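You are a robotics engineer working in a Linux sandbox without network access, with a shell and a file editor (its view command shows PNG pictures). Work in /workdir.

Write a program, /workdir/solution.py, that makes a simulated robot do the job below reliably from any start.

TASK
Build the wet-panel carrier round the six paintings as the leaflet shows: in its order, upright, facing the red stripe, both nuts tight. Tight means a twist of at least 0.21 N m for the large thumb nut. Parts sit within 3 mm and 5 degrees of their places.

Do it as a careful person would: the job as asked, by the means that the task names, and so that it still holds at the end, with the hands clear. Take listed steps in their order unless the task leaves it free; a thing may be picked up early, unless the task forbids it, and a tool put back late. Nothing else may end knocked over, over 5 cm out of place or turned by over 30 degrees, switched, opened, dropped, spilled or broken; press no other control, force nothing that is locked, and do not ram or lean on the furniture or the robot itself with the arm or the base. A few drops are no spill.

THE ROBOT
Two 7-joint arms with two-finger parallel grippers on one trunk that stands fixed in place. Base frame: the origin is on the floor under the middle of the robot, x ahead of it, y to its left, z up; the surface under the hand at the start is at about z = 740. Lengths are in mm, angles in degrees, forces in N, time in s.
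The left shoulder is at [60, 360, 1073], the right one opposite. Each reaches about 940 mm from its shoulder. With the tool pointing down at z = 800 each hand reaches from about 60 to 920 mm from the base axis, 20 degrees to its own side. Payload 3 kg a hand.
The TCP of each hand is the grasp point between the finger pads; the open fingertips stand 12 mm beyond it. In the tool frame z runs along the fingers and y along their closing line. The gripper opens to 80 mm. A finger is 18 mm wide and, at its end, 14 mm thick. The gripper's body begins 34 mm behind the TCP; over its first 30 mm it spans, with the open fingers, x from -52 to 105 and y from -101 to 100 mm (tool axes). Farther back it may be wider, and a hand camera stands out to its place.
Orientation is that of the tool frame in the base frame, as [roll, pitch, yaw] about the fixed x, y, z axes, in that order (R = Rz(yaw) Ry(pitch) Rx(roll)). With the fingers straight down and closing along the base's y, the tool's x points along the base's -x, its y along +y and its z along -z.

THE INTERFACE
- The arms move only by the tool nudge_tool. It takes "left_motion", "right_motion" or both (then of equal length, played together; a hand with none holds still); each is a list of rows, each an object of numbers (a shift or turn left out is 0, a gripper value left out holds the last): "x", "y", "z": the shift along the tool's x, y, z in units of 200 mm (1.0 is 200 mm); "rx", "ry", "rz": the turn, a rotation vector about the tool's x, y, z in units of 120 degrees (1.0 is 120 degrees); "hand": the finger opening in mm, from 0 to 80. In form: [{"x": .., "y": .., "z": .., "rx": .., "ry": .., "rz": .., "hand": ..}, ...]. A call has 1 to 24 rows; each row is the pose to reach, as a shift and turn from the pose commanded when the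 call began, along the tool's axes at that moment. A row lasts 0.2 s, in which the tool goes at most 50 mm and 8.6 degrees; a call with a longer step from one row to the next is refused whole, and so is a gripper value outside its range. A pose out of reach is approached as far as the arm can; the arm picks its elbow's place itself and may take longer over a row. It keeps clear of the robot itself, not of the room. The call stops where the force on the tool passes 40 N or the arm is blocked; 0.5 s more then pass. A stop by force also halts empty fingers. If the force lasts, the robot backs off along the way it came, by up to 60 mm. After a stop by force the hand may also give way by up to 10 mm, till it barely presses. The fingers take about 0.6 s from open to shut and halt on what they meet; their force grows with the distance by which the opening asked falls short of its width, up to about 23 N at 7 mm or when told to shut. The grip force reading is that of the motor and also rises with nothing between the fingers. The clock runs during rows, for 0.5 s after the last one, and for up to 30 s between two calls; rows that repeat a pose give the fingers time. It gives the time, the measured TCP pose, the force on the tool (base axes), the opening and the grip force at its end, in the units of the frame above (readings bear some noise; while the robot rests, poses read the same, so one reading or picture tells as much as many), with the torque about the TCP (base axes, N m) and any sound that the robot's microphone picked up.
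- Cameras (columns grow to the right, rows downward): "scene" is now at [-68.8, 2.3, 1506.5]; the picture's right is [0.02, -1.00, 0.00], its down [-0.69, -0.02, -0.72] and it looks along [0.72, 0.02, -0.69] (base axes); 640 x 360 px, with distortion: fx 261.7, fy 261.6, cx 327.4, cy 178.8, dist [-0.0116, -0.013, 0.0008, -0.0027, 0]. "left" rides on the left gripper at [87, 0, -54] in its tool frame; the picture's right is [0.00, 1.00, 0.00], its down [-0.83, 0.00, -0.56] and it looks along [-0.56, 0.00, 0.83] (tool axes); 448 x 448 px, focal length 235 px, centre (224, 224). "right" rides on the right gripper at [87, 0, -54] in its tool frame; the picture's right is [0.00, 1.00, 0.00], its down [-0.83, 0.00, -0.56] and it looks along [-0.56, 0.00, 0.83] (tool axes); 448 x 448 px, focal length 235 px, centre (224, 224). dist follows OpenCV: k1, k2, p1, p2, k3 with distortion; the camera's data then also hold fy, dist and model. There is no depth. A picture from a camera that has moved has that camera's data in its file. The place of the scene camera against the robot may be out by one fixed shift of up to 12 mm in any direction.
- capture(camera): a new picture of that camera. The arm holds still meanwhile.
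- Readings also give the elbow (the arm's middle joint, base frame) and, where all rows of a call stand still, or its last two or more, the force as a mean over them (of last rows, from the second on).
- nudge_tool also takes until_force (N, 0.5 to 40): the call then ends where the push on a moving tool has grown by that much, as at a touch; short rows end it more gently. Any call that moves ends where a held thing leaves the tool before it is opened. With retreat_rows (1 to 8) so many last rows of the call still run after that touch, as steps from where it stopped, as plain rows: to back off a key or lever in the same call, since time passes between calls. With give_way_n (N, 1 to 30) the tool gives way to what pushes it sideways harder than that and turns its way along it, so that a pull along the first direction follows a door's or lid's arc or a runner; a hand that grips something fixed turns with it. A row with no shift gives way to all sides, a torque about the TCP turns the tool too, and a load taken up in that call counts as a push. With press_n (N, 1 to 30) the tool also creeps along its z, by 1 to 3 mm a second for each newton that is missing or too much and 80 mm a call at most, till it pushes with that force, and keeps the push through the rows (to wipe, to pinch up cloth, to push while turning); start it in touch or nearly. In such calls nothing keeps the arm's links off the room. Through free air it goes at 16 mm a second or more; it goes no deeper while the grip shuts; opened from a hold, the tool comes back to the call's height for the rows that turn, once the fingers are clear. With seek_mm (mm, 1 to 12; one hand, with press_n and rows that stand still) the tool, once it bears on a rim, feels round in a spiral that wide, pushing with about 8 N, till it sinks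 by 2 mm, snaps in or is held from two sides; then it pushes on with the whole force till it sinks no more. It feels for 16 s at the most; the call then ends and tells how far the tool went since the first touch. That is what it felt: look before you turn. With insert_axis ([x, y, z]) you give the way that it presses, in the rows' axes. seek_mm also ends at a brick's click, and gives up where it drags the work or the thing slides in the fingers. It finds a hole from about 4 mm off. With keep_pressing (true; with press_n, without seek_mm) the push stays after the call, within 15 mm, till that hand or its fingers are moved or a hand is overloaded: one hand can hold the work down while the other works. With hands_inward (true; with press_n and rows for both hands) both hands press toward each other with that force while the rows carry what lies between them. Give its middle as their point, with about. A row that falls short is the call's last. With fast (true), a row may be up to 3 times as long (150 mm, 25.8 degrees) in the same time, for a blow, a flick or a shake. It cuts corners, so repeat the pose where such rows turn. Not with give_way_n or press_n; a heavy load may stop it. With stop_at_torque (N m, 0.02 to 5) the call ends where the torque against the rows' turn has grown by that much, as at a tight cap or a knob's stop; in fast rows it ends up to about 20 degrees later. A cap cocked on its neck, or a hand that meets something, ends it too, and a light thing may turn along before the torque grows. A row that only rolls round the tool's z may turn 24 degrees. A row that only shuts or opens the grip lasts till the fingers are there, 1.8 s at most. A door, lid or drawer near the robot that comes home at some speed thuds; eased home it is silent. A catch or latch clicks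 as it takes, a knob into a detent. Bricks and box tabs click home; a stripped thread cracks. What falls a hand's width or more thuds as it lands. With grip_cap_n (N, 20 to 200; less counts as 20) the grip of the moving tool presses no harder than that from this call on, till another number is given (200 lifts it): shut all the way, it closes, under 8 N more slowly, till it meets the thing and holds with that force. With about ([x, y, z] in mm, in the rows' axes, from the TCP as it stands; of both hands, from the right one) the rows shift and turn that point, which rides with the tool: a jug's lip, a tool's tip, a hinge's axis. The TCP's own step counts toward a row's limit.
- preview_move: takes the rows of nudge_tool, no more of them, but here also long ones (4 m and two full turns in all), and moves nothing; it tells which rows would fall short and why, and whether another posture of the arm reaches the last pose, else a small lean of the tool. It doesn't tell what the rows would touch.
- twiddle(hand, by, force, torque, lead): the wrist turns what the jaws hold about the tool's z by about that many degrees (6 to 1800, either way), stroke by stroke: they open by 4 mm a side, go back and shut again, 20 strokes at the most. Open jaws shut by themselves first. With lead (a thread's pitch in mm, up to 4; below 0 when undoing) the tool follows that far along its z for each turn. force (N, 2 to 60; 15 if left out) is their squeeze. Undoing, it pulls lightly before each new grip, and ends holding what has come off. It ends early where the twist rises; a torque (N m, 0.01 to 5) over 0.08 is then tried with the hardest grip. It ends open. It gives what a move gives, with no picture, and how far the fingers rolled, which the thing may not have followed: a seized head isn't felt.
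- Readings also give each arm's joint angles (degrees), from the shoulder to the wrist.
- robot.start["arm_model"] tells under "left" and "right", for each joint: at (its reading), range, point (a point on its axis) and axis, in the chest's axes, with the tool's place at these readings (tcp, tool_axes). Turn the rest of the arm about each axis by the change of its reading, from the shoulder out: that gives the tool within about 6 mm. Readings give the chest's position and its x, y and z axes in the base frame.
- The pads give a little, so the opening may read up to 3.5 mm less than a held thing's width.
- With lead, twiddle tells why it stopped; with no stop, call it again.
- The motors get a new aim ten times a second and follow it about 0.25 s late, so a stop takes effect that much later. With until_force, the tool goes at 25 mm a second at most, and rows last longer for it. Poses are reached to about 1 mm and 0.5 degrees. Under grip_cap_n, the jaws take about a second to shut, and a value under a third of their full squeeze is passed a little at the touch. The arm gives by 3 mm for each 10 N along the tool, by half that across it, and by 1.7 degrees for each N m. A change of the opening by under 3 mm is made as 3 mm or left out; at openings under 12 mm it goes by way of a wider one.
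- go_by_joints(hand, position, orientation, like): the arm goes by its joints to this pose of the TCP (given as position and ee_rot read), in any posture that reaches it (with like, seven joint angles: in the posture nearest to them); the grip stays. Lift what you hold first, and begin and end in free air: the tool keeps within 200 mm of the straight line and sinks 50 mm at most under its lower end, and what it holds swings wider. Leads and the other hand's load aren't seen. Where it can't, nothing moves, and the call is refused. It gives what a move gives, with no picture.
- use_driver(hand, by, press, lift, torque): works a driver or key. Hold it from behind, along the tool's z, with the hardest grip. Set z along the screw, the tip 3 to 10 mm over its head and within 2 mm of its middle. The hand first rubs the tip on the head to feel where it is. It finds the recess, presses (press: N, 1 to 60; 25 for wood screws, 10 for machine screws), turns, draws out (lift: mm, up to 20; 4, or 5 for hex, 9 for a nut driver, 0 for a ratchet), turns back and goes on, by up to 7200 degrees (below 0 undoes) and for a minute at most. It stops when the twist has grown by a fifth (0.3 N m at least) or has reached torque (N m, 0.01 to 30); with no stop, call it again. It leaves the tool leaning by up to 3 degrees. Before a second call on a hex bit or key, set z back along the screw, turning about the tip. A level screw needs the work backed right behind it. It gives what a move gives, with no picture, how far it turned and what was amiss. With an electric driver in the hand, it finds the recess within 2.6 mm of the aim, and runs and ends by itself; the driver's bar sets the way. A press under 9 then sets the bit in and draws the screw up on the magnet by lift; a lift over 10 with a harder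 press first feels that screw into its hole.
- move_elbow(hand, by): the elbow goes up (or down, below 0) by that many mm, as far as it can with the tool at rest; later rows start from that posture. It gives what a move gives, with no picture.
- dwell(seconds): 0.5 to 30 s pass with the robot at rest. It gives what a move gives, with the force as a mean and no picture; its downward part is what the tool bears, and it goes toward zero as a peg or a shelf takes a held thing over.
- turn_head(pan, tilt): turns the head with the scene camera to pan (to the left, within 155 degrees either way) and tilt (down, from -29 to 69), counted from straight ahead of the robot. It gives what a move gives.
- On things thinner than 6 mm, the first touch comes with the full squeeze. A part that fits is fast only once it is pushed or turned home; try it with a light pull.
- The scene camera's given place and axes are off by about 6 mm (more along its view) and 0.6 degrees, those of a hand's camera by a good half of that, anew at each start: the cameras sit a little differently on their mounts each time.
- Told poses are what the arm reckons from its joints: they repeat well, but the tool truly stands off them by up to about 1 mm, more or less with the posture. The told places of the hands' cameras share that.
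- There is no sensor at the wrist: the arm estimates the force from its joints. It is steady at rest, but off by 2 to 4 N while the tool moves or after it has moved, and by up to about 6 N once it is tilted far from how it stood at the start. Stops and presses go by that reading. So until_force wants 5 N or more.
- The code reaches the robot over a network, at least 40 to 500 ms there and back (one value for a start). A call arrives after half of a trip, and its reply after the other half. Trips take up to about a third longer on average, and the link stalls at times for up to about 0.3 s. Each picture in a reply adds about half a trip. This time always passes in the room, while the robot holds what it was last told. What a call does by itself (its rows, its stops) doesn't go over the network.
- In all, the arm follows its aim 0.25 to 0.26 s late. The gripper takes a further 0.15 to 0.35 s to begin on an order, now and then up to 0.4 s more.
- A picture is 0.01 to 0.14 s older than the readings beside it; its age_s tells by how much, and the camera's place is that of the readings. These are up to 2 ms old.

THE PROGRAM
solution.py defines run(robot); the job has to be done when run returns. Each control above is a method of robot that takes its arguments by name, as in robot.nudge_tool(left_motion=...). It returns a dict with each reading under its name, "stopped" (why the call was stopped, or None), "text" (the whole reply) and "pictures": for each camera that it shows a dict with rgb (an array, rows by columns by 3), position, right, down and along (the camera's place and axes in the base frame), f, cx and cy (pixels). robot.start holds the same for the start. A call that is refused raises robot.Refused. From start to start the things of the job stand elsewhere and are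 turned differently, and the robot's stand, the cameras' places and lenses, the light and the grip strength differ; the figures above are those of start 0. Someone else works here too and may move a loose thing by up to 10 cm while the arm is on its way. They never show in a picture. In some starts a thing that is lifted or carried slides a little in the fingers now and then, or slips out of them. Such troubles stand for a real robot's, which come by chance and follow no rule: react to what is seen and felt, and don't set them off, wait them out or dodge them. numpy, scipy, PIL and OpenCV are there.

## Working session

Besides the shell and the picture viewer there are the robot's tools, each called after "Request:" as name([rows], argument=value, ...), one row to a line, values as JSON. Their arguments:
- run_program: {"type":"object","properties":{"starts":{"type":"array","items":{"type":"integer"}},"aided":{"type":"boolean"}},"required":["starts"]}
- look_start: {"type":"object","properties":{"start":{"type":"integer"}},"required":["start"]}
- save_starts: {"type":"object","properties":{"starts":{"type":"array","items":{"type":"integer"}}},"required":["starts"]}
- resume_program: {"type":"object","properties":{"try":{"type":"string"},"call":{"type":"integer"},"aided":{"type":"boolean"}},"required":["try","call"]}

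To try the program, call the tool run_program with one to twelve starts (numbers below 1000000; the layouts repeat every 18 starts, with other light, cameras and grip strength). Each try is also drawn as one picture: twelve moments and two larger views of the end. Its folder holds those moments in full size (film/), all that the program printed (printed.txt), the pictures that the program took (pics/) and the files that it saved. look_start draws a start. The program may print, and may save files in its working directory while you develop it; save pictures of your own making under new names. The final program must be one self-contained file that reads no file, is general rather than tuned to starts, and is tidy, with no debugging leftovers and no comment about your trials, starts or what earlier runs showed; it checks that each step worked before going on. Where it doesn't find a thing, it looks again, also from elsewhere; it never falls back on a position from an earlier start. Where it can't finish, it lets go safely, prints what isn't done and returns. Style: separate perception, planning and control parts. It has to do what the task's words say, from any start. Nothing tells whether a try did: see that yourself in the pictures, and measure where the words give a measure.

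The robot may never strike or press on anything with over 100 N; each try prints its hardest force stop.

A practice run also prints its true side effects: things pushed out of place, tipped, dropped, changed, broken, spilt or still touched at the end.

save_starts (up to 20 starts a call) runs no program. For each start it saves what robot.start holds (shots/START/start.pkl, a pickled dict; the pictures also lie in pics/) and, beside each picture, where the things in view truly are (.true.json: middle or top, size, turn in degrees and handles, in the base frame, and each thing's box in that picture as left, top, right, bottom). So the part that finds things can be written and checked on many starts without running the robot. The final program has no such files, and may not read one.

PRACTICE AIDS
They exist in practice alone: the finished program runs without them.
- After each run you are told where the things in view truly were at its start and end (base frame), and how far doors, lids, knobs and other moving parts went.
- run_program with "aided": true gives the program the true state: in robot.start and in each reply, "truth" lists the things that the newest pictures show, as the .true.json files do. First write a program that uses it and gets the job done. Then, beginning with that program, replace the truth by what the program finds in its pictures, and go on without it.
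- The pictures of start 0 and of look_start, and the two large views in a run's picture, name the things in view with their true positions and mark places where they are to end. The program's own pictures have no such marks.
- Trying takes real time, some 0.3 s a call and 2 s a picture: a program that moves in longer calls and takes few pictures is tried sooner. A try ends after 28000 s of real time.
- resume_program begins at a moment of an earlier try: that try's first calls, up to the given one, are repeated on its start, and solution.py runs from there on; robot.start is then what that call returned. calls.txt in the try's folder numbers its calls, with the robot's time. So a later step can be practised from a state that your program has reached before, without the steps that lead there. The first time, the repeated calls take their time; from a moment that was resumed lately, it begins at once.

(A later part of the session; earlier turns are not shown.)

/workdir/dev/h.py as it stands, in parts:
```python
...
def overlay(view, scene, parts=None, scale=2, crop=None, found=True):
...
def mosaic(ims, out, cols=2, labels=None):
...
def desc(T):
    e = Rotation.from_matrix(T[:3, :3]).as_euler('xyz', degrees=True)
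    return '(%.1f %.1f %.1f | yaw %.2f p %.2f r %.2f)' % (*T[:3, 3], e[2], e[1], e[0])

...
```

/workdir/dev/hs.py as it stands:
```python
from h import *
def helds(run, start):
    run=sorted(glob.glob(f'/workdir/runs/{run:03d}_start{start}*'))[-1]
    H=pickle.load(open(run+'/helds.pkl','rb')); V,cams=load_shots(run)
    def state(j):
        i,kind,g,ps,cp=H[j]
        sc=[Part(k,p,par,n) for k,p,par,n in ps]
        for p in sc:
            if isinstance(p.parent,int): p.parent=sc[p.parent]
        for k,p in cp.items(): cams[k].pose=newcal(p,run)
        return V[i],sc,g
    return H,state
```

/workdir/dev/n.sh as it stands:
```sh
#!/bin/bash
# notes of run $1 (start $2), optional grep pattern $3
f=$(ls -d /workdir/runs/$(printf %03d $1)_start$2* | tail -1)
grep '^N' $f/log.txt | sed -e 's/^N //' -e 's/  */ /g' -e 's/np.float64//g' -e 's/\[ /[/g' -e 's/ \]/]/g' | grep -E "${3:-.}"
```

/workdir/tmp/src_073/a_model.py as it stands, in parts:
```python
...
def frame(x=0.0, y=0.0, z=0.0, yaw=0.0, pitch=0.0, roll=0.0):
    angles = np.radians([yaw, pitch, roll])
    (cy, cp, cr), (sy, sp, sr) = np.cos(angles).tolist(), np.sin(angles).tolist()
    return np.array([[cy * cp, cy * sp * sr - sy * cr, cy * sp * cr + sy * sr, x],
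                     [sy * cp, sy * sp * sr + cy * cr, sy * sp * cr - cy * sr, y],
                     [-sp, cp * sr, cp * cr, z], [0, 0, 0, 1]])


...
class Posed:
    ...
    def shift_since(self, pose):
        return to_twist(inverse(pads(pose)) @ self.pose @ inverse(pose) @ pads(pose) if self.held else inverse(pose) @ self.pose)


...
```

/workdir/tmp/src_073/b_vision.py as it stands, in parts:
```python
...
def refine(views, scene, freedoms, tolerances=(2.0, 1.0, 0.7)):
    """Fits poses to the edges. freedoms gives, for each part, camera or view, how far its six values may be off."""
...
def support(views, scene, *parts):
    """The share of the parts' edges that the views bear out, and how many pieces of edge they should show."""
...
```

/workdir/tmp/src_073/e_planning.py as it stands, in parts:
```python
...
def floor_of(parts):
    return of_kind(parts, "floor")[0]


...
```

Request:
run_program(starts=[236,239,232,237,227,243,244,245,246,247,248,249], aided=true)

```text
start 236: the program ran to its end; ended at 1990 s after 1102 calls; force stops 1, the hardest at 40 N; side effects: none; picture: runs/073_start236/film.png
truly, at the start (base frame, mm): carrier floor middle [723.0, 98.0, 816.0], turned -75.0 degrees; grooved end wall middle [749.0, 513.0, 805.0], turned -84.0 degrees; plywood guard middle [646.0, 388.0, 763.0], turned -96.0 degrees; grooved end wall middle [795.0, -314.0, 805.0], turned 79.0 degrees; plywood guard middle [651.0, -197.0, 763.0], turned -64.0 degrees; landscape painting middle [741.0, -153.0, 795.0], turned -64.0 degrees; landscape painting middle [686.0, 384.0, 795.0], turned -96.0 degrees; landscape painting middle [795.0, -127.0, 795.0], turned -64.0 degrees; landscape painting middle [805.0, 371.0, 795.0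], turned -96.0 degrees; landscape painting middle [687.0, -179.0, 795.0], turned -64.0 degrees; landscape painting middle [745.0, 377.0, 795.0], turned -96.0 degrees; clamping bar middle [561.0, 181.0, 746.0], turned -96.0 degrees; carrying handle middle [536.0, 543.0, 767.0], turned 96.0 degrees; large thumb nut middle [514.0, 10.0, 747.0], turned 165.0 degrees; large thumb nut middle [647.0, -348.0, 747.0], turned 27.0 degrees; slotted drying block middle [723.0, -162.0, 750.0], turned -64.0 degrees
truly, at the end (base frame, mm): carrier floor middle [666.0, 73.0, 816.0], turned -98.0 degrees; grooved end wall middle [676.0, 150.0, 804.0], turned -98.0 degrees; plywood guard middle [603.0, 82.0, 773.0], turned 82.0 degrees; grooved end wall middle [655.0, -4.0, 804.0], turned 82.0 degrees; landscape painting middle [709.0, 68.0, 805.0], turned -98.0 degrees; landscape painting middle [692.0, 70.0, 805.0], turned -98.0 degrees; landscape painting middle [656.0, 74.0, 805.0], turned -98.0 degrees; landscape painting middle [638.0, 77.0, 805.0], turned -98.0 degrees; landscape painting middle [620.0, 79.0, 805.0], turned -98.0 degrees; clamping bar middle [665.0, 73.0, 865.0], turned 82.0 degrees; carrying handle middle [665.0, 73.0, 898.0], turned -98.0 degrees; large thumb nut middle [679.0, 173.0, 890.0], turned 67.0 degrees; large thumb nut middle [652.0, -27.0, 890.0], turned 59.0 degrees
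Trouble: the left hand was stopped on its way
Trouble: the right hand was stopped on its way
The carrier is built and both nuts are tight.

start 239: the program ran to its end; ended at 1002 s after 638 calls; force stops 0; side effects: none; picture: runs/073_start239/film.png
truly, at the start (base frame, mm): carrier floor middle [729.0, 33.0, 816.0], turned -177.0 degrees; grooved end wall middle [694.0, 482.0, 805.0], turned -97.0 degrees; plywood guard middle [674.0, 332.0, 763.0], turned -93.0 degrees; grooved end wall middle [806.0, -361.0, 805.0], turned 92.0 degrees; plywood guard middle [748.0, -196.0, 763.0], turned -86.0 degrees; landscape painting middle [847.0, -189.0, 795.0], turned -86.0 degrees; landscape painting middle [714.0, 330.0, 795.0], turned -93.0 degrees; landscape painting middle [907.0, -184.0, 795.0], turned -86.0 degrees; landscape painting middle [834.0, 323.0, 795.0], turned -93.0 degrees; landscape painting middle [788.0, -193.0, 795.0], turned -86.0 degrees; landscape painting middle [774.0, 326.0, 795.0], turned -93.0 degrees; clamping bar middle [520.0, -121.0, 746.0], turned -77.0 degrees; carrying handle middle [615.0, 281.0, 767.0], turned -93.0 degrees; large thumb nut middle [549.0, 183.0, 747.0], turned -10.0 degrees; large thumb nut middle [542.0, 76.0, 747.0], turned -165.0 degrees; slotted drying block middle [754.0, 328.0, 750.0], turned -93.0 degrees
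truly, at the end (base frame, mm): carrier floor middle [689.0, 60.0, 816.0], turned -178.0 degrees; grooved end wall middle [767.0, 64.0, 804.0], turned -177.0 degrees; grooved end wall middle [611.0, 56.0, 804.0], turned 2.0 degrees; landscape painting middle [691.0, 15.0, 805.0], turned -177.0 degrees; landscape painting middle [690.0, 33.0, 805.0], turned -177.0 degrees; landscape painting middle [689.0, 87.0, 805.0], turned -177.0 degrees; landscape painting middle [687.0, 105.0, 805.0], turned -177.0 degrees; clamping bar middle [690.0, 60.0, 865.0], turned -177.0 degrees; carrying handle middle [690.0, 60.0, 898.0], turned 3.0 degrees; large thumb nut middle [790.0, 65.0, 890.0], turned -6.0 degrees; large thumb nut middle [588.0, 56.0, 890.0], turned 152.0 degrees
The carrier is built and both nuts are tight.

start 232: the program ran to its end; ended at 985 s after 556 calls; force stops 0; side effects: none; picture: runs/073_start232/film.png
truly, at the start (base frame, mm): carrier floor middle [634.0, 46.0, 816.0], turned 61.0 degrees; grooved end wall middle [661.0, 486.0, 805.0], turned -111.0 degrees; plywood guard middle [443.0, 289.0, 763.0], turned -81.0 degrees; grooved end wall middle [573.0, -381.0, 805.0], turned 102.0 degrees; plywood guard middle [483.0, -195.0, 763.0], turned -91.0 degrees; landscape painting middle [583.0, -197.0, 795.0], turned -91.0 degrees; landscape painting middle [482.0, 295.0, 795.0], turned -81.0 degrees; landscape painting middle [643.0, -198.0, 795.0], turned -91.0 degrees; landscape painting middle [601.0, 315.0, 795.0], turned -81.0 degrees; landscape painting middle [523.0, -195.0, 795.0], turned -91.0 degrees; landscape painting middle [541.0, 305.0, 795.0], turned -81.0 degrees; clamping bar middle [384.0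, -154.0, 746.0], turned -73.0 degrees; carrying handle middle [359.0, 224.0, 767.0], turned 75.0 degrees; large thumb nut middle [422.0, -309.0, 747.0], turned -121.0 degrees; large thumb nut middle [537.0, -314.0, 747.0], turned 87.0 degrees; slotted drying block middle [522.0, 302.0, 750.0], turned -81.0 degrees
truly, at the end (base frame, mm): carrier floor middle [634.0, 45.0, 816.0], turned 61.0 degrees; grooved end wall middle [596.0, -23.0, 804.0], turned 61.0 degrees; plywood guard middle [689.0, 14.0, 773.0], turned 61.0 degrees; grooved end wall middle [672.0, 113.0, 804.0], turned -119.0 degrees; plywood guard middle [579.0, 75.0, 773.0], turned 61.0 degrees; landscape painting middle [594.0, 67.0, 805.0], turned 61.0 degrees; landscape painting middle [610.0, 58.0, 805.0], turned 61.0 degrees; landscape painting middle [626.0, 50.0, 805.0], turned 61.0 degrees; landscape painting middle [642.0, 41.0, 805.0], turned 61.0 degrees; landscape painting middle [658.0, 32.0, 805.0], turned 61.0 degrees; landscape painting middle [674.0, 24.0, 805.0], turned 61.0 degrees; clamping bar middle [634.0, 45.0, 865.0], turned -119.0 degrees; carrying handle middle [634.0, 45.0, 898.0], turned 61.0 degrees; large thumb nut middle [683.0, 134.0, 890.0], turned 75.0 degrees; large thumb nut middle [585.0, -43.0, 890.0], turned 56.0 degrees
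The carrier is built and both nuts are tight.

start 237: the program ran to its end; ended at 1119 s after 788 calls; force stops 0; side effects: none; picture: runs/073_start237/film.png
truly, at the start (base frame, mm): carrier floor middle [631.0, 11.0, 816.0], turned 9.0 degrees; grooved end wall middle [589.0, 406.0, 805.0], turned -77.0 degrees; plywood guard middle [553.0, 224.0, 763.0], turned -81.0 degrees; grooved end wall middle [513.0, -439.0, 805.0], turned 66.0 degrees; plywood guard middle [567.0, -238.0, 763.0], turned -81.0 degrees; landscape painting middle [666.0, -222.0, 795.0], turned -81.0 degrees; landscape painting middle [593.0, 230.0, 795.0], turned -81.0 degrees; landscape painting middle [725.0, -213.0, 795.0], turned -81.0 degrees; landscape painting middle [712.0, 248.0, 795.0], turned -81.0 degrees; landscape painting middle [607.0, -231.0, 795.0], turned -81.0 degrees; landscape painting middle [652.0, 239.0, 795.0], turned -81.0 degrees; clamping bar middle [433.0, -4.0, 746.0], turned -92.0 degrees; carrying handle middle [470.0, 300.0, 767.0], turned 88.0 degrees; large thumb nut middle [508.0, -143.0, 747.0], turned 0.0 degrees; large thumb nut middle [629.0, -510.0, 747.0], turned 38.0 degrees; slotted drying block middle [633.0, 236.0, 750.0], turned -81.0 degrees
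truly, at the end (base frame, mm): carrier floor middle [652.0, -12.0, 816.0], turned -4.0 degrees; grooved end wall middle [730.0, -18.0, 804.0], turned 176.0 degrees; plywood guard middle [647.0, -75.0, 773.0], turned -4.0 degrees; grooved end wall middle [574.0, -6.0, 804.0], turned -4.0 degrees; plywood guard middle [656.0, 51.0, 773.0], turned -4.0 degrees; landscape painting middle [656.0, 33.0, 805.0], turned -4.0 degrees; landscape painting middle [654.0, 14.0, 805.0], turned -4.0 degrees; landscape painting middle [651.0, -39.0, 805.0], turned -4.0 degrees; landscape painting middle [650.0, -57.0, 805.0], turned -4.0 degrees; clamping bar middle [652.0, -11.0, 865.0], turned 176.0 degrees; carrying handle middle [652.0, -13.0, 898.0], turned -4.0 degrees; large thumb nut middle [753.0, -20.0, 890.0], turned 131.0 degrees; large thumb nut middle [551.0, -5.0, 890.0], turned 36.0 degrees; mortised block middle [515.0, -438.0, 748.0], turned -114.0 degrees
Trouble: the wall doesn't go in
The carrier is built and both nuts are tight.

start 227: the program ran to its end; ended at 1194 s after 997 calls; force stops 0; side effects: none; picture: runs/073_start227/film.png
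truly, at the start (base frame, mm): carrier floor middle [709.0, 200.0, 816.0], turned -117.0 degrees; grooved end wall middle [747.0, 634.0, 805.0], turned -86.0 degrees; plywood guard middle [552.0, 476.0, 763.0], turned -86.0 degrees; grooved end wall middle [672.0, -232.0, 805.0], turned 78.0 degrees; plywood guard middle [665.0, -66.0, 763.0], turned -105.0 degrees; landscape painting middle [761.0, -92.0, 795.0], turned -105.0 degrees; landscape painting middle [592.0, 479.0, 795.0], turned -86.0 degrees; landscape painting middle [819.0, -108.0, 795.0], turned -105.0 degrees; landscape painting middle [712.0, 488.0, 795.0], turned -86.0 degrees; landscape painting middle [703.0, -77.0, 795.0], turned -105.0 degrees; landscape painting middle [652.0, 483.0, 795.0], turned -86.0 degrees; clamping bar middle [527.0, 147.0, 746.0], turned -97.0 degrees; carrying handle middle [435.0, 486.0, 767.0], turned -99.0 degrees; large thumb nut middle [451.0, -9.0, 747.0], turned -138.0 degrees; large thumb nut middle [454.0, 165.0, 747.0], turned -14.0 degrees; mortised block middle [672.0, -232.0, 748.0], turned -102.0 degrees
truly, at the end (base frame, mm): carrier floor middle [608.0, 150.0, 816.0], turned -119.0 degrees; grooved end wall middle [744.0, 632.0, 805.0], turned -85.0 degrees; plywood guard middle [552.0, 476.0, 763.0], turned -86.0 degrees; grooved end wall middle [570.0, 82.0, 804.0], turned 61.0 degrees; plywood guard middle [665.0, -66.0, 763.0], turned -105.0 degrees; landscape painting middle [761.0, -92.0, 795.0], turned -105.0 degrees; landscape painting middle [592.0, 479.0, 795.0], turned -86.0 degrees; landscape painting middle [819.0, -108.0, 795.0], turned -105.0 degrees; landscape painting middle [712.0, 488.0, 795.0], turned -86.0 degrees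; landscape painting middle [703.0, -77.0, 795.0], turned -105.0 degrees; landscape painting middle [652.0, 483.0, 795.0], turned -86.0 degrees; clamping bar middle [487.0, 316.0, 746.0], turned -90.0 degrees; carrying handle middle [435.0, 486.0, 767.0], turned -99.0 degrees; large thumb nut middle [451.0, -9.0, 747.0], turned -138.0 degrees; large thumb nut middle [454.0, 165.0, 747.0], turned -14.0 degrees
Trouble: the wall doesn't go in
Trouble: the wall doesn't go in
Trouble: the wall doesn't go in
Trouble: the wall doesn't go in
Trouble: the wall doesn't go in
Trouble: the wall doesn't go in
Not done: wall, guard, purple painting, blue painting, green painting, yellow painting, orange painting, red painting, bar, handle, nut, tightening the nuts

start 243: the program ran to its end; ended at 899 s after 599 calls; force stops 0; side effects: none; picture: runs/073_start243/film.png
truly, at the start (base frame, mm): carrier floor middle [662.0, 31.0, 816.0], turned -91.0 degrees; grooved end wall middle [565.0, 448.0, 805.0], turned -97.0 degrees; plywood guard middle [529.0, 310.0, 763.0], turned -102.0 degrees; grooved end wall middle [575.0, -429.0, 805.0], turned 72.0 degrees; plywood guard middle [564.0, -289.0, 763.0], turned -77.0 degrees; landscape painting middle [661.0, -267.0, 795.0], turned -77.0 degrees; landscape painting middle [568.0, 301.0, 795.0], turned -102.0 degrees; landscape painting middle [720.0, -253.0, 795.0], turned -77.0 degrees; landscape painting middle [685.0, 276.0, 795.0], turned -102.0 degrees; landscape painting middle [603.0, -280.0, 795.0], turned -77.0 degrees; landscape painting middle [627.0, 289.0, 795.0], turned -102.0 degrees; clamping bar middle [491.0, -45.0, 746.0], turned 111.0 degrees; carrying handle middle [453.0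, 239.0, 767.0], turned -88.0 degrees; large thumb nut middle [478.0, -205.0, 747.0], turned 178.0 degrees; large thumb nut middle [776.0, -386.0, 747.0], turned -111.0 degrees; slotted drying block middle [642.0, -271.0, 750.0], turned -77.0 degrees
truly, at the end (base frame, mm): carrier floor middle [663.0, 30.0, 816.0], turned -92.0 degrees; grooved end wall middle [665.0, 108.0, 804.0], turned -92.0 degrees; plywood guard middle [600.0, 32.0, 773.0], turned -91.0 degrees; grooved end wall middle [661.0, -47.0, 804.0], turned 88.0 degrees; landscape painting middle [708.0, 30.0, 805.0], turned -92.0 degrees; landscape painting middle [690.0, 30.0, 805.0], turned -92.0 degrees; landscape painting middle [654.0, 32.0, 805.0], turned -91.0 degrees; landscape painting middle [636.0, 31.0, 805.0], turned -92.0 degrees; landscape painting middle [618.0, 33.0, 805.0], turned -92.0 degrees; clamping bar middle [663.0, 30.0, 865.0], turned -92.0 degrees; carrying handle middle [663.0, 31.0, 898.0], turned 88.0 degrees; large thumb nut middle [665.0, 131.0, 890.0], turned 132.0 degrees; large thumb nut middle [660.0, -71.0, 890.0], turned -63.0 degrees
Trouble: a nut has gone down beside its rod
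The carrier is built and both nuts are tight.

start 244: the program ran to its end; ended at 1045 s after 651 calls; force stops 0; side effects: none; picture: runs/073_start244/film.png
truly, at the start (base frame, mm): carrier floor middle [782.0, 219.0, 816.0], turned -83.0 degrees; grooved end wall middle [719.0, 607.0, 805.0], turned -92.0 degrees; plywood guard middle [647.0, 478.0, 763.0], turned -88.0 degrees; grooved end wall middle [882.0, -231.0, 805.0], turned 78.0 degrees; plywood guard middle [627.0, -95.0, 763.0], turned -79.0 degrees; landscape painting middle [725.0, -75.0, 795.0], turned -79.0 degrees; landscape painting middle [687.0, 480.0, 795.0], turned -88.0 degrees; landscape painting middle [784.0, -63.0, 795.0], turned -79.0 degrees; landscape painting middle [807.0, 484.0, 795.0], turned -88.0 degrees; landscape painting middle [666.0, -87.0, 795.0], turned -79.0 degrees; landscape painting middle [747.0, 482.0, 795.0], turned -88.0 degrees; clamping bar middle [609.0, 197.0, 746.0], turned -92.0 degrees; carrying handle middle [572.0, 450.0, 767.0], turned -103.0 degrees; large thumb nut middle [535.0, 273.0, 747.0], turned 49.0 degrees; large thumb nut middle [538.0, 207.0, 747.0], turned -26.0 degrees; slotted drying block middle [705.0, -79.0, 750.0], turned -79.0 degrees
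truly, at the end (base frame, mm): carrier floor middle [641.0, 146.0, 816.0], turned -123.0 degrees; grooved end wall middle [683.0, 211.0, 804.0], turned -123.0 degrees; plywood guard middle [588.0, 180.0, 773.0], turned -123.0 degrees; grooved end wall middle [598.0, 80.0, 804.0], turned 57.0 degrees; landscape painting middle [678.0, 121.0, 805.0], turned -123.0 degrees; landscape painting middle [633.0, 150.0, 805.0], turned -123.0 degrees; landscape painting middle [618.0, 161.0, 805.0], turned -123.0 degrees; landscape painting middle [603.0, 170.0, 805.0], turned -123.0 degrees; clamping bar middle [640.0, 146.0, 865.0], turned 57.0 degrees; carrying handle middle [641.0, 147.0, 898.0], turned 57.0 degrees; large thumb nut middle [696.0, 230.0, 890.0], turned -74.0 degrees; large thumb nut middle [586.0, 61.0, 890.0], turned 32.0 degrees
The carrier is built and both nuts are tight.

start 245: the program ran to its end; ended at 1173 s after 634 calls; force stops 0; side effects: none; picture: runs/073_start245/film.png
truly, at the start (base frame, mm): carrier floor middle [709.0, 200.0, 816.0], turned -117.0 degrees; grooved end wall middle [747.0, 634.0, 805.0], turned -86.0 degrees; plywood guard middle [552.0, 476.0, 763.0], turned -86.0 degrees; grooved end wall middle [672.0, -232.0, 805.0], turned 78.0 degrees; plywood guard middle [665.0, -66.0, 763.0], turned -105.0 degrees; landscape painting middle [761.0, -92.0, 795.0], turned -105.0 degrees; landscape painting middle [592.0, 479.0, 795.0], turned -86.0 degrees; landscape painting middle [819.0, -108.0, 795.0], turned -105.0 degrees; landscape painting middle [712.0, 488.0, 795.0], turned -86.0 degrees; landscape painting middle [703.0, -77.0, 795.0], turned -105.0 degrees; landscape painting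 middle [652.0, 483.0, 795.0], turned -86.0 degrees; clamping bar middle [527.0, 147.0, 746.0], turned -97.0 degrees; carrying handle middle [435.0, 486.0, 767.0], turned -99.0 degrees; large thumb nut middle [451.0, -9.0, 747.0], turned -138.0 degrees; large thumb nut middle [454.0, 165.0, 747.0], turned -14.0 degrees; mortised block middle [672.0, -232.0, 748.0], turned -102.0 degrees
truly, at the end (base frame, mm): carrier floor middle [629.0, 124.0, 816.0], turned -129.0 degrees; grooved end wall middle [677.0, 185.0, 804.0], turned -129.0 degrees; plywood guard middle [580.0, 164.0, 773.0], turned -128.0 degrees; grooved end wall middle [580.0, 63.0, 804.0], turned 51.0 degrees; landscape painting middle [665.0, 96.0, 805.0], turned -129.0 degrees; landscape painting middle [622.0, 130.0, 805.0], turned -129.0 degrees; landscape painting middle [608.0, 140.0, 805.0], turned -129.0 degrees; landscape painting middle [594.0, 152.0, 805.0], turned -129.0 degrees; clamping bar middle [629.0, 124.0, 865.0], turned 51.0 degrees; carrying handle middle [629.0, 124.0, 898.0], turned 51.0 degrees; large thumb nut middle [566.0, 45.0, 890.0], turned -130.0 degrees; large thumb nut middle [692.0, 203.0, 890.0], turned -143.0 degrees
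The carrier is built and both nuts are tight.

start 246: the program ran to its end; ended at 1317 s after 763 calls; force stops 0; side effects: none; picture: runs/073_start246/film.png
truly, at the start (base frame, mm): carrier floor middle [762.0, 163.0, 816.0], turned 175.0 degrees; grooved end wall middle [717.0, 547.0, 805.0], turned -102.0 degrees; plywood guard middle [625.0, 393.0, 763.0], turned -90.0 degrees; grooved end wall middle [701.0, -353.0, 805.0], turned 94.0 degrees; plywood guard middle [700.0, -119.0, 763.0], turned -96.0 degrees; landscape painting middle [799.0, -131.0, 795.0], turned -96.0 degrees; landscape painting middle [665.0, 393.0, 795.0], turned -90.0 degrees; landscape painting middle [859.0, -137.0, 795.0], turned -96.0 degrees; landscape painting middle [785.0, 393.0, 795.0], turned -90.0 degrees; landscape painting middle [740.0, -124.0, 795.0], turned -96.0 degrees; landscape painting middle [725.0, 393.0, 795.0], turned -90.0 degrees; clamping bar middle [564.0, 64.0, 746.0], turned 94.0 degrees; carrying handle middle [513.0, 368.0, 767.0], turned -96.0 degrees; large thumb nut middle [810.0, -283.0, 747.0], turned -125.0 degrees; large thumb nut middle [635.0, -33.0, 747.0], turned 6.0 degrees; slotted drying block middle [779.0, -128.0, 750.0], turned -96.0 degrees
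truly, at the end (base frame, mm): carrier floor middle [642.0, 115.0, 816.0], turned -174.0 degrees; grooved end wall middle [720.0, 123.0, 804.0], turned -174.0 degrees; grooved end wall middle [565.0, 107.0, 804.0], turned 6.0 degrees; plywood guard middle [635.0, 177.0, 773.0], turned -174.0 degrees; landscape painting middle [647.0, 70.0, 805.0], turned -174.0 degrees; landscape painting middle [645.0, 88.0, 805.0], turned -174.0 degrees; landscape painting middle [642.0, 124.0, 805.0], turned -174.0 degrees; landscape painting middle [640.0, 142.0, 805.0], turned -174.0 degrees; landscape painting middle [638.0, 159.0, 805.0], turned -174.0 degrees; clamping bar middle [642.0, 114.0, 865.0], turned -174.0 degrees; carrying handle middle [643.0, 115.0, 898.0], turned 6.0 degrees; large thumb nut middle [542.0, 104.0, 890.0], turned -65.0 degrees; large thumb nut middle [743.0, 126.0, 890.0], turned 60.0 degrees
Trouble: the right hand was stopped on its way
The carrier is built and both nuts are tight.

start 247: the program ran to its end; ended at 689 s after 344 calls; force stops 0; side effects: none; picture: runs/073_start247/film.png
truly, at the start (base frame, mm): carrier floor middle [695.0, 55.0, 816.0], turned 101.0 degrees; grooved end wall middle [568.0, 471.0, 805.0], turned -82.0 degrees; plywood guard middle [565.0, 273.0, 763.0], turned -68.0 degrees; grooved end wall middle [575.0, -396.0, 805.0], turned 73.0 degrees; plywood guard middle [513.0, -172.0, 763.0], turned -100.0 degrees; landscape painting middle [611.0, -189.0, 795.0], turned -100.0 degrees; landscape painting middle [602.0, 289.0, 795.0], turned -68.0 degrees; landscape painting middle [671.0, -199.0, 795.0], turned -100.0 degrees; landscape painting middle [713.0, 334.0, 795.0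], turned -68.0 degrees; landscape painting middle [552.0, -178.0, 795.0], turned -100.0 degrees; landscape painting middle [658.0, 311.0, 795.0], turned -68.0 degrees; clamping bar middle [430.0, -267.0, 746.0], turned 89.0 degrees; carrying handle middle [429.0, 349.0, 767.0], turned -99.0 degrees; large thumb nut middle [379.0, 103.0, 747.0], turned 23.0 degrees; large thumb nut middle [447.0, 26.0, 747.0], turned 95.0 degrees; slotted drying block middle [592.0, -185.0, 750.0], turned -100.0 degrees
truly, at the end (base frame, mm): carrier floor middle [696.0, 61.0, 816.0], turned 102.0 degrees; grooved end wall middle [655.0, -47.0, 813.0], turned 109.0 degrees; plywood guard middle [565.0, 273.0, 763.0], turned -68.0 degrees; grooved end wall middle [703.0, 41.0, 763.0], turned 58.0 degrees; plywood guard middle [513.0, -172.0, 763.0], turned -100.0 degrees; landscape painting middle [611.0, -189.0, 795.0], turned -100.0 degrees; landscape painting middle [602.0, 289.0, 795.0], turned -68.0 degrees; landscape painting middle [671.0, -199.0, 795.0], turned -100.0 degrees; landscape painting middle [713.0, 334.0, 795.0], turned -68.0 degrees; landscape painting middle [552.0, -178.0, 795.0], turned -100.0 degrees; landscape painting middle [658.0, 311.0, 795.0], turned -68.0 degrees; clamping bar middle [430.0, -267.0, 746.0], turned 89.0 degrees; carrying handle middle [422.0, 289.0, 767.0], turned 120.0 degrees; large thumb nut middle [379.0, 103.0, 747.0], turned 23.0 degrees; large thumb nut middle [447.0, 26.0, 747.0], turned 95.0 degrees
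Trouble: the left hand was stopped on its way
Trouble: can't make out the floor
Trouble: can't make out the floor
Not done: wall, guard, purple painting, blue painting, green painting, yellow painting, orange painting, red painting, bar, handle, nut, tightening the nuts

start 248: the program ran to its end; ended at 1209 s after 813 calls; force stops 0; side effects: none; picture: runs/073_start248/film.png
truly, at the start (base frame, mm): carrier floor middle [635.0, 73.0, 816.0], turned 17.0 degrees; grooved end wall middle [658.0, 480.0, 805.0], turned -117.0 degrees; plywood guard middle [551.0, 292.0, 763.0], turned -86.0 degrees; grooved end wall middle [698.0, -296.0, 805.0], turned 77.0 degrees; plywood guard middle [645.0, -169.0, 763.0], turned -83.0 degrees; landscape painting middle [744.0, -157.0, 795.0], turned -83.0 degrees; landscape painting middle [591.0, 295.0, 795.0], turned -86.0 degrees; landscape painting middle [803.0, -149.0, 795.0], turned -83.0 degrees; landscape painting middle [711.0, 304.0, 795.0], turned -86.0 degrees; landscape painting middle [684.0, -164.0, 795.0], turned -83.0 degrees; landscape painting middle [651.0, 299.0, 795.0], turned -86.0 degrees; clamping bar middle [443.0, 107.0, 746.0], turned -97.0 degrees; carrying handle middle [431.0, 361.0, 767.0], turned -57.0 degrees; large thumb nut middle [657.0, -420.0, 747.0], turned -39.0 degrees; large thumb nut middle [474.0, -209.0, 747.0], turned 61.0 degrees; mortised block middle [698.0, -296.0, 748.0], turned -103.0 degrees
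truly, at the end (base frame, mm): carrier floor middle [655.0, 75.0, 816.0], turned 15.0 degrees; grooved end wall middle [731.0, 95.0, 804.0], turned -165.0 degrees; grooved end wall middle [580.0, 54.0, 804.0], turned 15.0 degrees; plywood guard middle [672.0, 14.0, 773.0], turned 15.0 degrees; landscape painting middle [644.0, 118.0, 805.0], turned 15.0 degrees; landscape painting middle [648.0, 101.0, 805.0], turned 16.0 degrees; landscape painting middle [657.0, 66.0, 805.0], turned 15.0 degrees; landscape painting middle [662.0, 48.0, 805.0], turned 15.0 degrees; landscape painting middle [668.0, 32.0, 805.0], turned 16.0 degrees; clamping bar middle [656.0, 75.0, 865.0], turned -165.0 degrees; carrying handle middle [656.0, 75.0, 898.0], turned -165.0 degrees; large thumb nut middle [558.0, 48.0, 890.0], turned -23.0 degrees; large thumb nut middle [753.0, 102.0, 890.0], turned -148.0 degrees
Trouble: the guard has slipped out
Trouble: the left hand was stopped on its way
Trouble: the nut isn't where it was
The carrier is built and both nuts are tight.

start 249: the program ran to its end; ended at 1226 s after 756 calls; force stops 0; side effects: none; picture: runs/073_start249/film.png
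truly, at the start (base frame, mm): carrier floor middle [639.0, 237.0, 816.0], turned 12.0 degrees; grooved end wall middle [708.0, 619.0, 805.0], turned -85.0 degrees; plywood guard middle [574.0, 455.0, 763.0], turned -88.0 degrees; grooved end wall middle [671.0, -220.0, 805.0], turned 96.0 degrees; plywood guard middle [559.0, -96.0, 763.0], turned -91.0 degrees; landscape painting middle [659.0, -97.0, 795.0], turned -91.0 degrees; landscape painting middle [614.0, 456.0, 795.0], turned -88.0 degrees; landscape painting middle [719.0, -98.0, 795.0], turned -91.0 degrees; landscape painting middle [734.0, 460.0, 795.0], turned -88.0 degrees; landscape painting middle [599.0, -96.0, 795.0], turned -91.0 degrees; landscape painting middle [674.0, 458.0, 795.0], turned -88.0 degrees; clamping bar middle [435.0, 245.0, 746.0], turned 80.0 degrees; carrying handle middle [461.0, 542.0, 767.0], turned 111.0 degrees; large thumb nut middle [475.0, -88.0, 747.0], turned -112.0 degrees; large thumb nut middle [495.0, -242.0, 747.0], turned -27.0 degrees; slotted drying block middle [639.0, -97.0, 750.0], turned -91.0 degrees
truly, at the end (base frame, mm): carrier floor middle [621.0, 162.0, 816.0], turned 36.0 degrees; grooved end wall middle [683.0, 208.0, 804.0], turned -144.0 degrees; plywood guard middle [583.0, 212.0, 773.0], turned 37.0 degrees; grooved end wall middle [558.0, 115.0, 804.0], turned 36.0 degrees; landscape painting middle [594.0, 199.0, 805.0], turned 37.0 degrees; landscape painting middle [605.0, 184.0, 805.0], turned 37.0 degrees; landscape painting middle [648.0, 126.0, 805.0], turned 37.0 degrees; clamping bar middle [621.0, 162.0, 865.0], turned 37.0 degrees; carrying handle middle [431.0, 527.0, 749.0], turned 116.0 degrees; large thumb nut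 middle [475.0, -88.0, 747.0], turned -112.0 degrees; large thumb nut middle [495.0, -242.0, 747.0], turned -27.0 degrees
Trouble: the left hand was stopped on its way
Trouble: the handle lies where it can't be had
Trouble: the handle lies where it can't be had
Trouble: the handle lies where it can't be had
Trouble: the handle lies where it can't be had
Trouble: the handle lies where it can't be had
Not done: handle, nut, tightening the nuts
```

```bash
cd /workdir; for d in runs/073_*; do echo -n "$(basename $d | cut -c10-): "; grep -E '^N (lowered|== choice) (wall|bar|handle)' $d/log.txt | awk '{ if ($2=="==") printf " |%s", substr($4,1,1); else printf " %.0f", $4 }'; echo; done; dev/n.sh 73 227 | grep -A16 "choice wall" | sed -n '18,40p' | cut -c1-130
```

```text
227:  -0 |w -0 |w 9 9 9 9 8 9 9 8 0 |w 9 9 9 9 9 9 8 8 0 |w 9 9 10 10 9 9 9 8 0 |w 8 9 8 9 9 9 9 9 0 |w 8 9 8 9 8 9 8 8 0 |w 9 9 9 9 9 9 9 9 0
232:  |w -0 |w 0 |b -0 |h 0
236:  0 |w -1 |w 0 |b -0 |h 0
237:  0 |w 8 7 8 7 6 8 8 8 -0 |w 7 1 |w -0 |b -0 |h -1
239:  |w 1 |w 7 0 |b -0 |h 0
243:  |w -0 |w -0 |b -0 |h 0
244:  0 |w -0 |w 0 |b -0 |h -0
245:  -0 |w 0 |w -0 |b 0 |h -0
246:  0 |w 0 |w -0 |b 0 |h 0
247:  -0 |w -0 |w
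248:  |w -0 |w -1 |b -0 |h |h 0
249:  |w 1 |w -0 |b -1 |h
over wall [-0.5 0.2 0.1 -0.3 -0.7 -0.3] 0.65 base [0.2 -0.2 -0.2] T d[0. -1.2 0.5] yaw -0.4 tilt 0
hold wall k 0 [0.61 0.61] [-0.4 -0.6 -0.6] T d[0.3 -1.1 0.1] yaw -0.4 tilt 1
over wall [-0.4 0.2 0. -0.4 -0.6 -0.3] 0.61 base [0.1 -0.1 -0.1] T d[0.5 -0.8 0.8] yaw -0.4 tilt 1
hold wall k 0 [0.6 0.6] [-0.4 -0.6 -0.6] T d[1. -1.6 0.] yaw -0.4 tilt 1
over wall [-0.3 0.2 -0.1 -0.4 -0.6 -0.3] 0.59 base [0. -0.1 -0.1] T d[1.1 -1.3 0.5] yaw -0.4 tilt 1
lowered wall 9.0 0.2
hold wall k 0 [0.58 0.58] [-0.4 -0.6 -0.6] T d[0.7 -0.9 0.] yaw -0.4 tilt 1
over wall [-0.4 0.2 0. -0.4 -0.6 -0.3] 0.58 base [-0.1 -0.1 -0.2] T d[0.9 -0.6 0.7] yaw -0.4 tilt 1
hold wall k 0 [0.58 0.58] [-0.3 -0.7 -0.6] T d[-0. -1.1 -0.3] yaw -0.4 tilt 1
over wall [-0.3 0.2 0. -0.4 -0.6 -0.3] 0.58 base [-0.3 -0. -0.3] T d[0.2 -0.8 0.4] yaw -0.4 tilt 1
lowered wall 9.1 0.3
held wall k 9 [0.59 0.6] [-1.3 -0.4 -0.1] T d[0.2 -0.6 -0.4] yaw -0.3 tilt 1
over wall [-0.2 0.1 0.6 -0. -0.1 -0.2] 0.72 base [0. -0. -0.1] T d[0.2 -0.5 0.] yaw -0.3 tilt 1
--
== choice wall left 2.4 (90, 2) call 257
sight wall base [0. -1.2 0.2] own [-0. -0. 0. 0. 0. -0.] [0.69 55.33] T d[1.8 -0.3 -0.5] yaw -0.3 tilt 0
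hold wall k 0 [0.61 0.61] [-0.1 -0.3 0.] T d[1.8 -1.4 -0.8] yaw -0.2 tilt 0
hold wall k 0 [0.67 0.67] [-0.2 -1. -0.7] T d[0.3 -1.2 -0.6] yaw -0.5 tilt 1
over wall [-0.2 0.2 -0.4 -0.4 -0.8 -0.3] 0.65 base [0.2 -0. -0.1] T d[0.5 -0.9 -0.] yaw -0.5 tilt 1
hold wall k 0 [0.59 0.59] [-0.2 -1. -0.7] T d[1. -0.4 -0.6] yaw 0.1 tilt 1
over wall [-0.2 0.2 -0.2 -0.4 -0.7 -0.2] 0.59 base [-0.1 -0.1 -0.2] T d[1.2 -0.2 0.2] yaw 0.1 tilt 1
hold wall k 0 [0.59 0.59] [-0.2 -0.9 -0.7] T d[0.5 -0.3 -0.] yaw 0.1 tilt 1
over wall [-0.2 0.1 -0.2 -0.4 -0.7 -0.2] 0.59 base [-0.1 -0. -0.1] T d[0.6 -0. 0.7] yaw 0.1 tilt 1
```

```bash
cd /workdir/dev; cat > t173.py <<'E'
from hs import *
H,state=helds(73,227)
J=[j for j,h in enumerate(H) if h[1]=='wall']
print(J[:40])
for j in J[:12]+J[25:30]:
    v,sc,g=state(j); fl=floor_of(sc); t=[t for t in v.truth if 'floor' in t['name']]
    print(j,desc(fl.pose),t and (t[0]['centre'],t[0]['yaw']),np.round(support([v],sc,fl),2))
ims=[]
for j in (J[5],J[6]):
    v,sc,g=state(j); fl=floor_of(sc)
    ims.append(overlay(v,sc,[fl]+[p for p in sc if p.held or p.parent is fl],scale=2))
mosaic(ims,'/workdir/tmp/m1.png',2)
E
python t173.py; ./n.sh 73 227 "^floor|sight floor|seat wall" | head -12 | cut -c1-130
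```

```text
[4, 5, 6, 7, 8, 9, 10, 11, 12, 13, 14, 15, 16, 17, 18, 19, 20, 21, 22, 23, 24, 25, 26, 27, 28, 29, 30, 31, 32, 33, 34, 35, 36, 37, 38, 39, 40, 41, 42, 43]
4 (606.1 150.9 740.0 | yaw -118.90 p 0.00 r 0.00) ([607.0, 151.0, 816.0], -119.0) [ 0.82 13.59]
5 (606.1 150.9 740.0 | yaw -118.90 p 0.00 r 0.00) ([607.0, 151.0, 816.0], -119.0) [ 0.26 48.  ]
6 (608.7 150.4 740.0 | yaw -118.27 p 0.00 r 0.00) ([607.0, 151.0, 816.0], -119.0) [ 0.67 40.  ]
7 (607.5 149.9 740.0 | yaw -118.80 p 0.00 r 0.00) ([607.0, 151.0, 816.0], -119.0) [ 0.68 35.  ]
8 (607.6 149.6 740.0 | yaw -118.98 p 0.00 r 0.00) ([607.0, 151.0, 816.0], -119.0) [0. 0.]
9 (607.6 149.6 740.0 | yaw -118.98 p 0.00 r 0.00) ([607.0, 151.0, 816.0], -119.0) [ 0.29 28.  ]
10 (605.5 149.1 740.0 | yaw -118.74 p 0.00 r 0.00) ([607.0, 151.0, 816.0], -119.0) [ 0.53 32.  ]
11 (605.1 148.3 740.0 | yaw -118.57 p 0.00 r 0.00) ([607.0, 151.0, 816.0], -119.0) [ 0.55 44.  ]
12 (605.3 148.4 740.0 | yaw -118.60 p 0.00 r 0.00) ([607.0, 151.0, 816.0], -119.0) [ 0.56 31.  ]
13 (605.2 148.3 740.0 | yaw -118.64 p 0.00 r 0.00) ([607.0, 151.0, 816.0], -119.0) [ 0.54 44.  ]
14 (605.3 148.6 740.0 | yaw -118.81 p 0.00 r 0.00) ([607.0, 151.0, 816.0], -119.0) [ 0.65 31.  ]
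15 (605.2 148.3 740.0 | yaw -118.73 p 0.00 r 0.00) ([607.0, 151.0, 816.0], -119.0) [ 0.58 24.  ]
29 (604.6 147.4 740.0 | yaw -118.83 p 0.00 r 0.00) ([607.0, 150.0, 816.0], -119.0) [0. 0.]
30 (604.6 147.4 740.0 | yaw -118.83 p 0.00 r 0.00) ([607.0, 150.0, 816.0], -119.0) [ 0.77 27.  ]
31 (604.5 147.3 740.0 | yaw -118.92 p 0.00 r 0.00) ([607.0, 150.0, 816.0], -119.0) [ 0.55 31.  ]
32 (604.6 147.3 740.0 | yaw -118.91 p 0.00 r 0.00) ([607.0, 150.0, 816.0], -119.0) [ 0.56 34.  ]
33 (604.5 147.1 740.0 | yaw -118.82 p 0.00 r 0.00) ([607.0, 150.0, 816.0], -119.0) [ 0.59 32.  ]
sight floor base [-0.6 -0.4 0.1] own [0.79 161.48] T d[0.1 0. -0.5] yaw -0.2 tilt 0
sight floor base [0.5 -5.8 3.2] own [0.82 158.49] T d[0.6 -0.2 -0.5] yaw -0.5 tilt 0
sight floor base [0. -0. 0.] own [0.81 160.35] T d[0.6 -0.2 -0.5] yaw -0.5 tilt 0
sight floor base [0.1 -5.4 -3.] own [0.83 159.58] T d[0.9 0.1 -0.5] yaw -0.1 tilt 0
floor [-0.8 2.4 0.6] 0.66 T d[-1.6 0.6 -0.5] yaw -0.7 tilt 0
seat wall [(0.87, [-0.2, 0.1]), (0.77, [-0.2, 0.1]), (0.24, [37.1, -2.0])]
floor [1.9 1.4 0.2] 0.66 T d[1.9 5. -0.5] yaw -0.3 tilt 0
floor [2.5 1. 0.6] 0.64 T d[2.5 5.4 -0.5] yaw -0.6 tilt 0
```

View /workdir/tmp/m1.png

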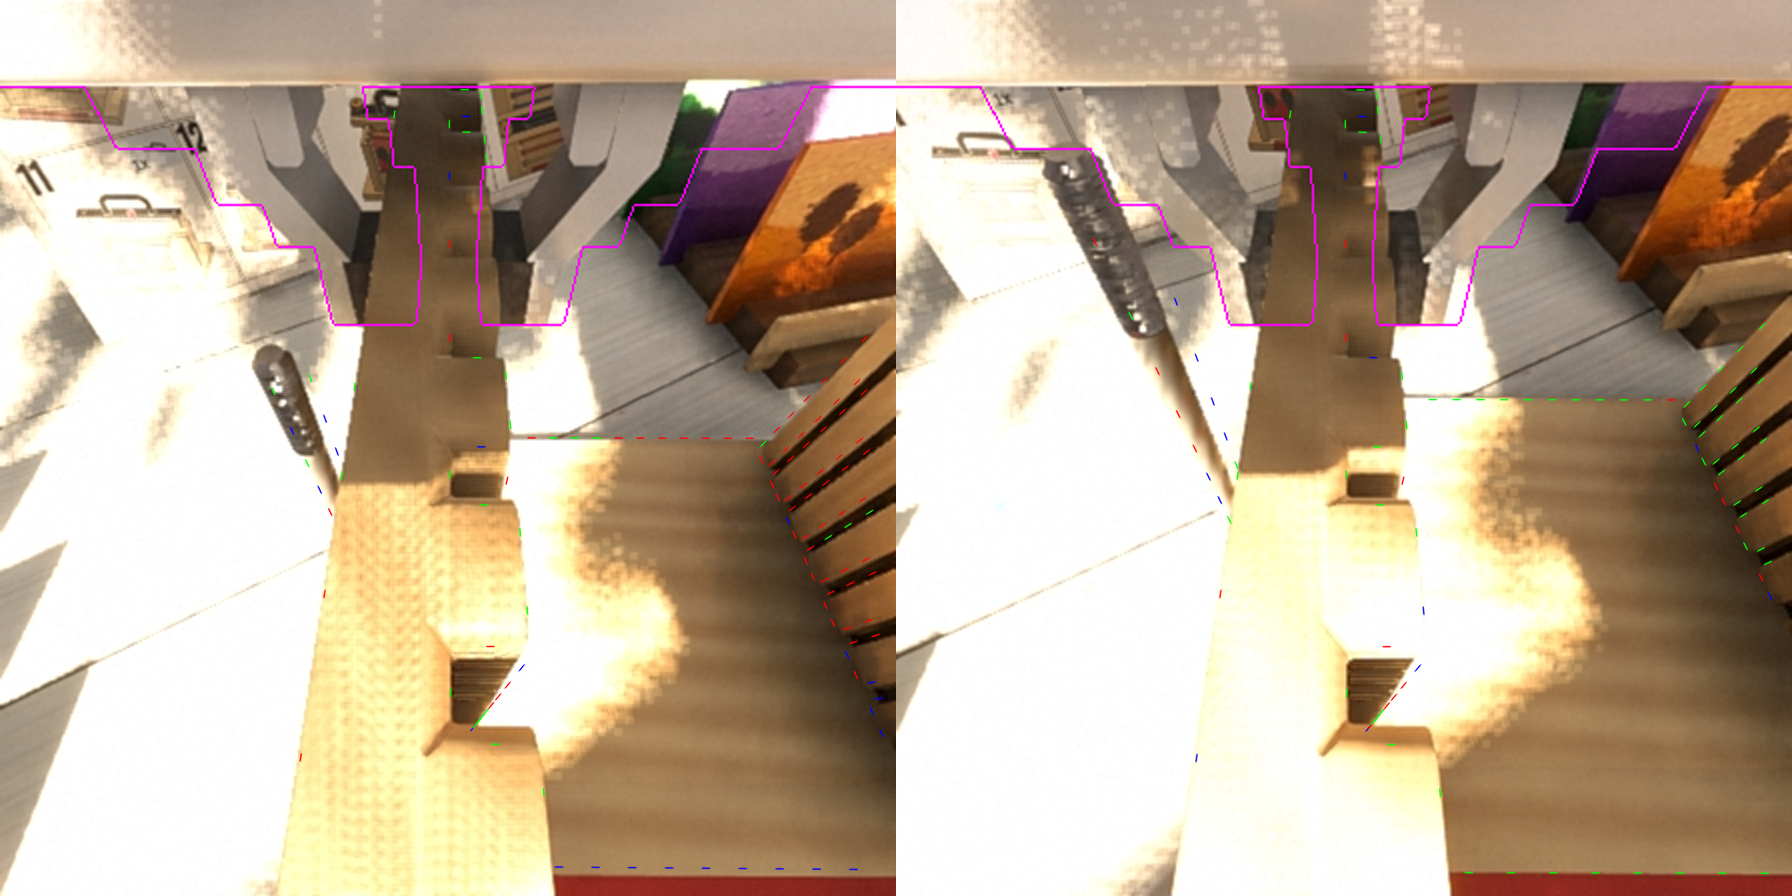

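```bash
cd /workdir/dev; cat > t174.py <<'E'
from hs import *
H,state=helds(73,227)
ims=[]
for j in (10,11):
    v,sc,g=state(j); fl=floor_of(sc); w=[p for p in sc if p.parent is fl][0]; P=fl.pose
    for dx in np.arange(-5,2.1,1):
        fl.pose=P@frame(dx); refine([v],sc,{fl:(0,2,0,0,0,1)},tolerances=(2.5,1.5,1))
        print(j,dx,np.round(fl.shift_since(P)[[1,5]],1),'floor',np.round(support([v],sc,fl),2),'wall',np.round(support([v],sc,w),2))
        if j==10 and dx==-3: ims.append(overlay(v,sc,[fl,w],scale=3,crop=(60,70,200,280))); ims.append(overlay(v,sc,[fl,w],scale=3,crop=(308,140,448,350)))
        if j==10 and dx==0: ims.append(overlay(v,sc,[fl,w],scale=3,crop=(308,140,448,350)))
mosaic(ims,'/workdir/tmp/m1.png',3)
E
python t174.py
```

```text
10 -5.0 [0.3 0.5] floor [ 0.37 47.  ] wall [ 0.24 43.87]
10 -4.0 [ 0.4 -1.6] floor [ 0.47 45.  ] wall [ 0.75 36.87]
10 -3.0 [-0.2 -0.8] floor [ 0.61 45.  ] wall [ 0.74 36.88]
10 -2.0 [-0.2 -0.4] floor [ 0.42 43.  ] wall [ 0.75 34.88]
10 -1.0 [-0.1 -0.1] floor [ 0.48 32.  ] wall [ 0.74 33.88]
10 0.0 [ 0.4 -0. ] floor [ 0.53 32.  ] wall [ 0.85 33.88]
10 1.0 [0.2 0.4] floor [ 0.56 30.  ] wall [ 0.93 33.89]
10 2.0 [0.3 0.7] floor [ 0.6 30. ] wall [ 0.81 33.89]
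11 -5.0 [0.2 0.5] floor [ 0.37 47.  ] wall [ 0.22 35.9 ]
11 -4.0 [-0.  -1.2] floor [ 0.37 47.  ] wall [ 0.76 33.91]
11 -3.0 [-0.2 -0.7] floor [ 0.37 45.  ] wall [ 0.74 33.92]
11 -2.0 [-0.  -0.5] floor [ 0.5 45. ] wall [ 0.74 33.92]
11 -1.0 [ 0.  -0.2] floor [ 0.52 43.  ] wall [ 0.78 32.92]
11 0.0 [0.2 0.2] floor [ 0.59 39.  ] wall [ 0.89 31.92]
11 1.0 [0.3 0.4] floor [ 0.62 31.  ] wall [ 0.84 30.92]
11 2.0 [0.4 0.8] floor [ 0.59 28.  ] wall [ 0.75 30.92]
```

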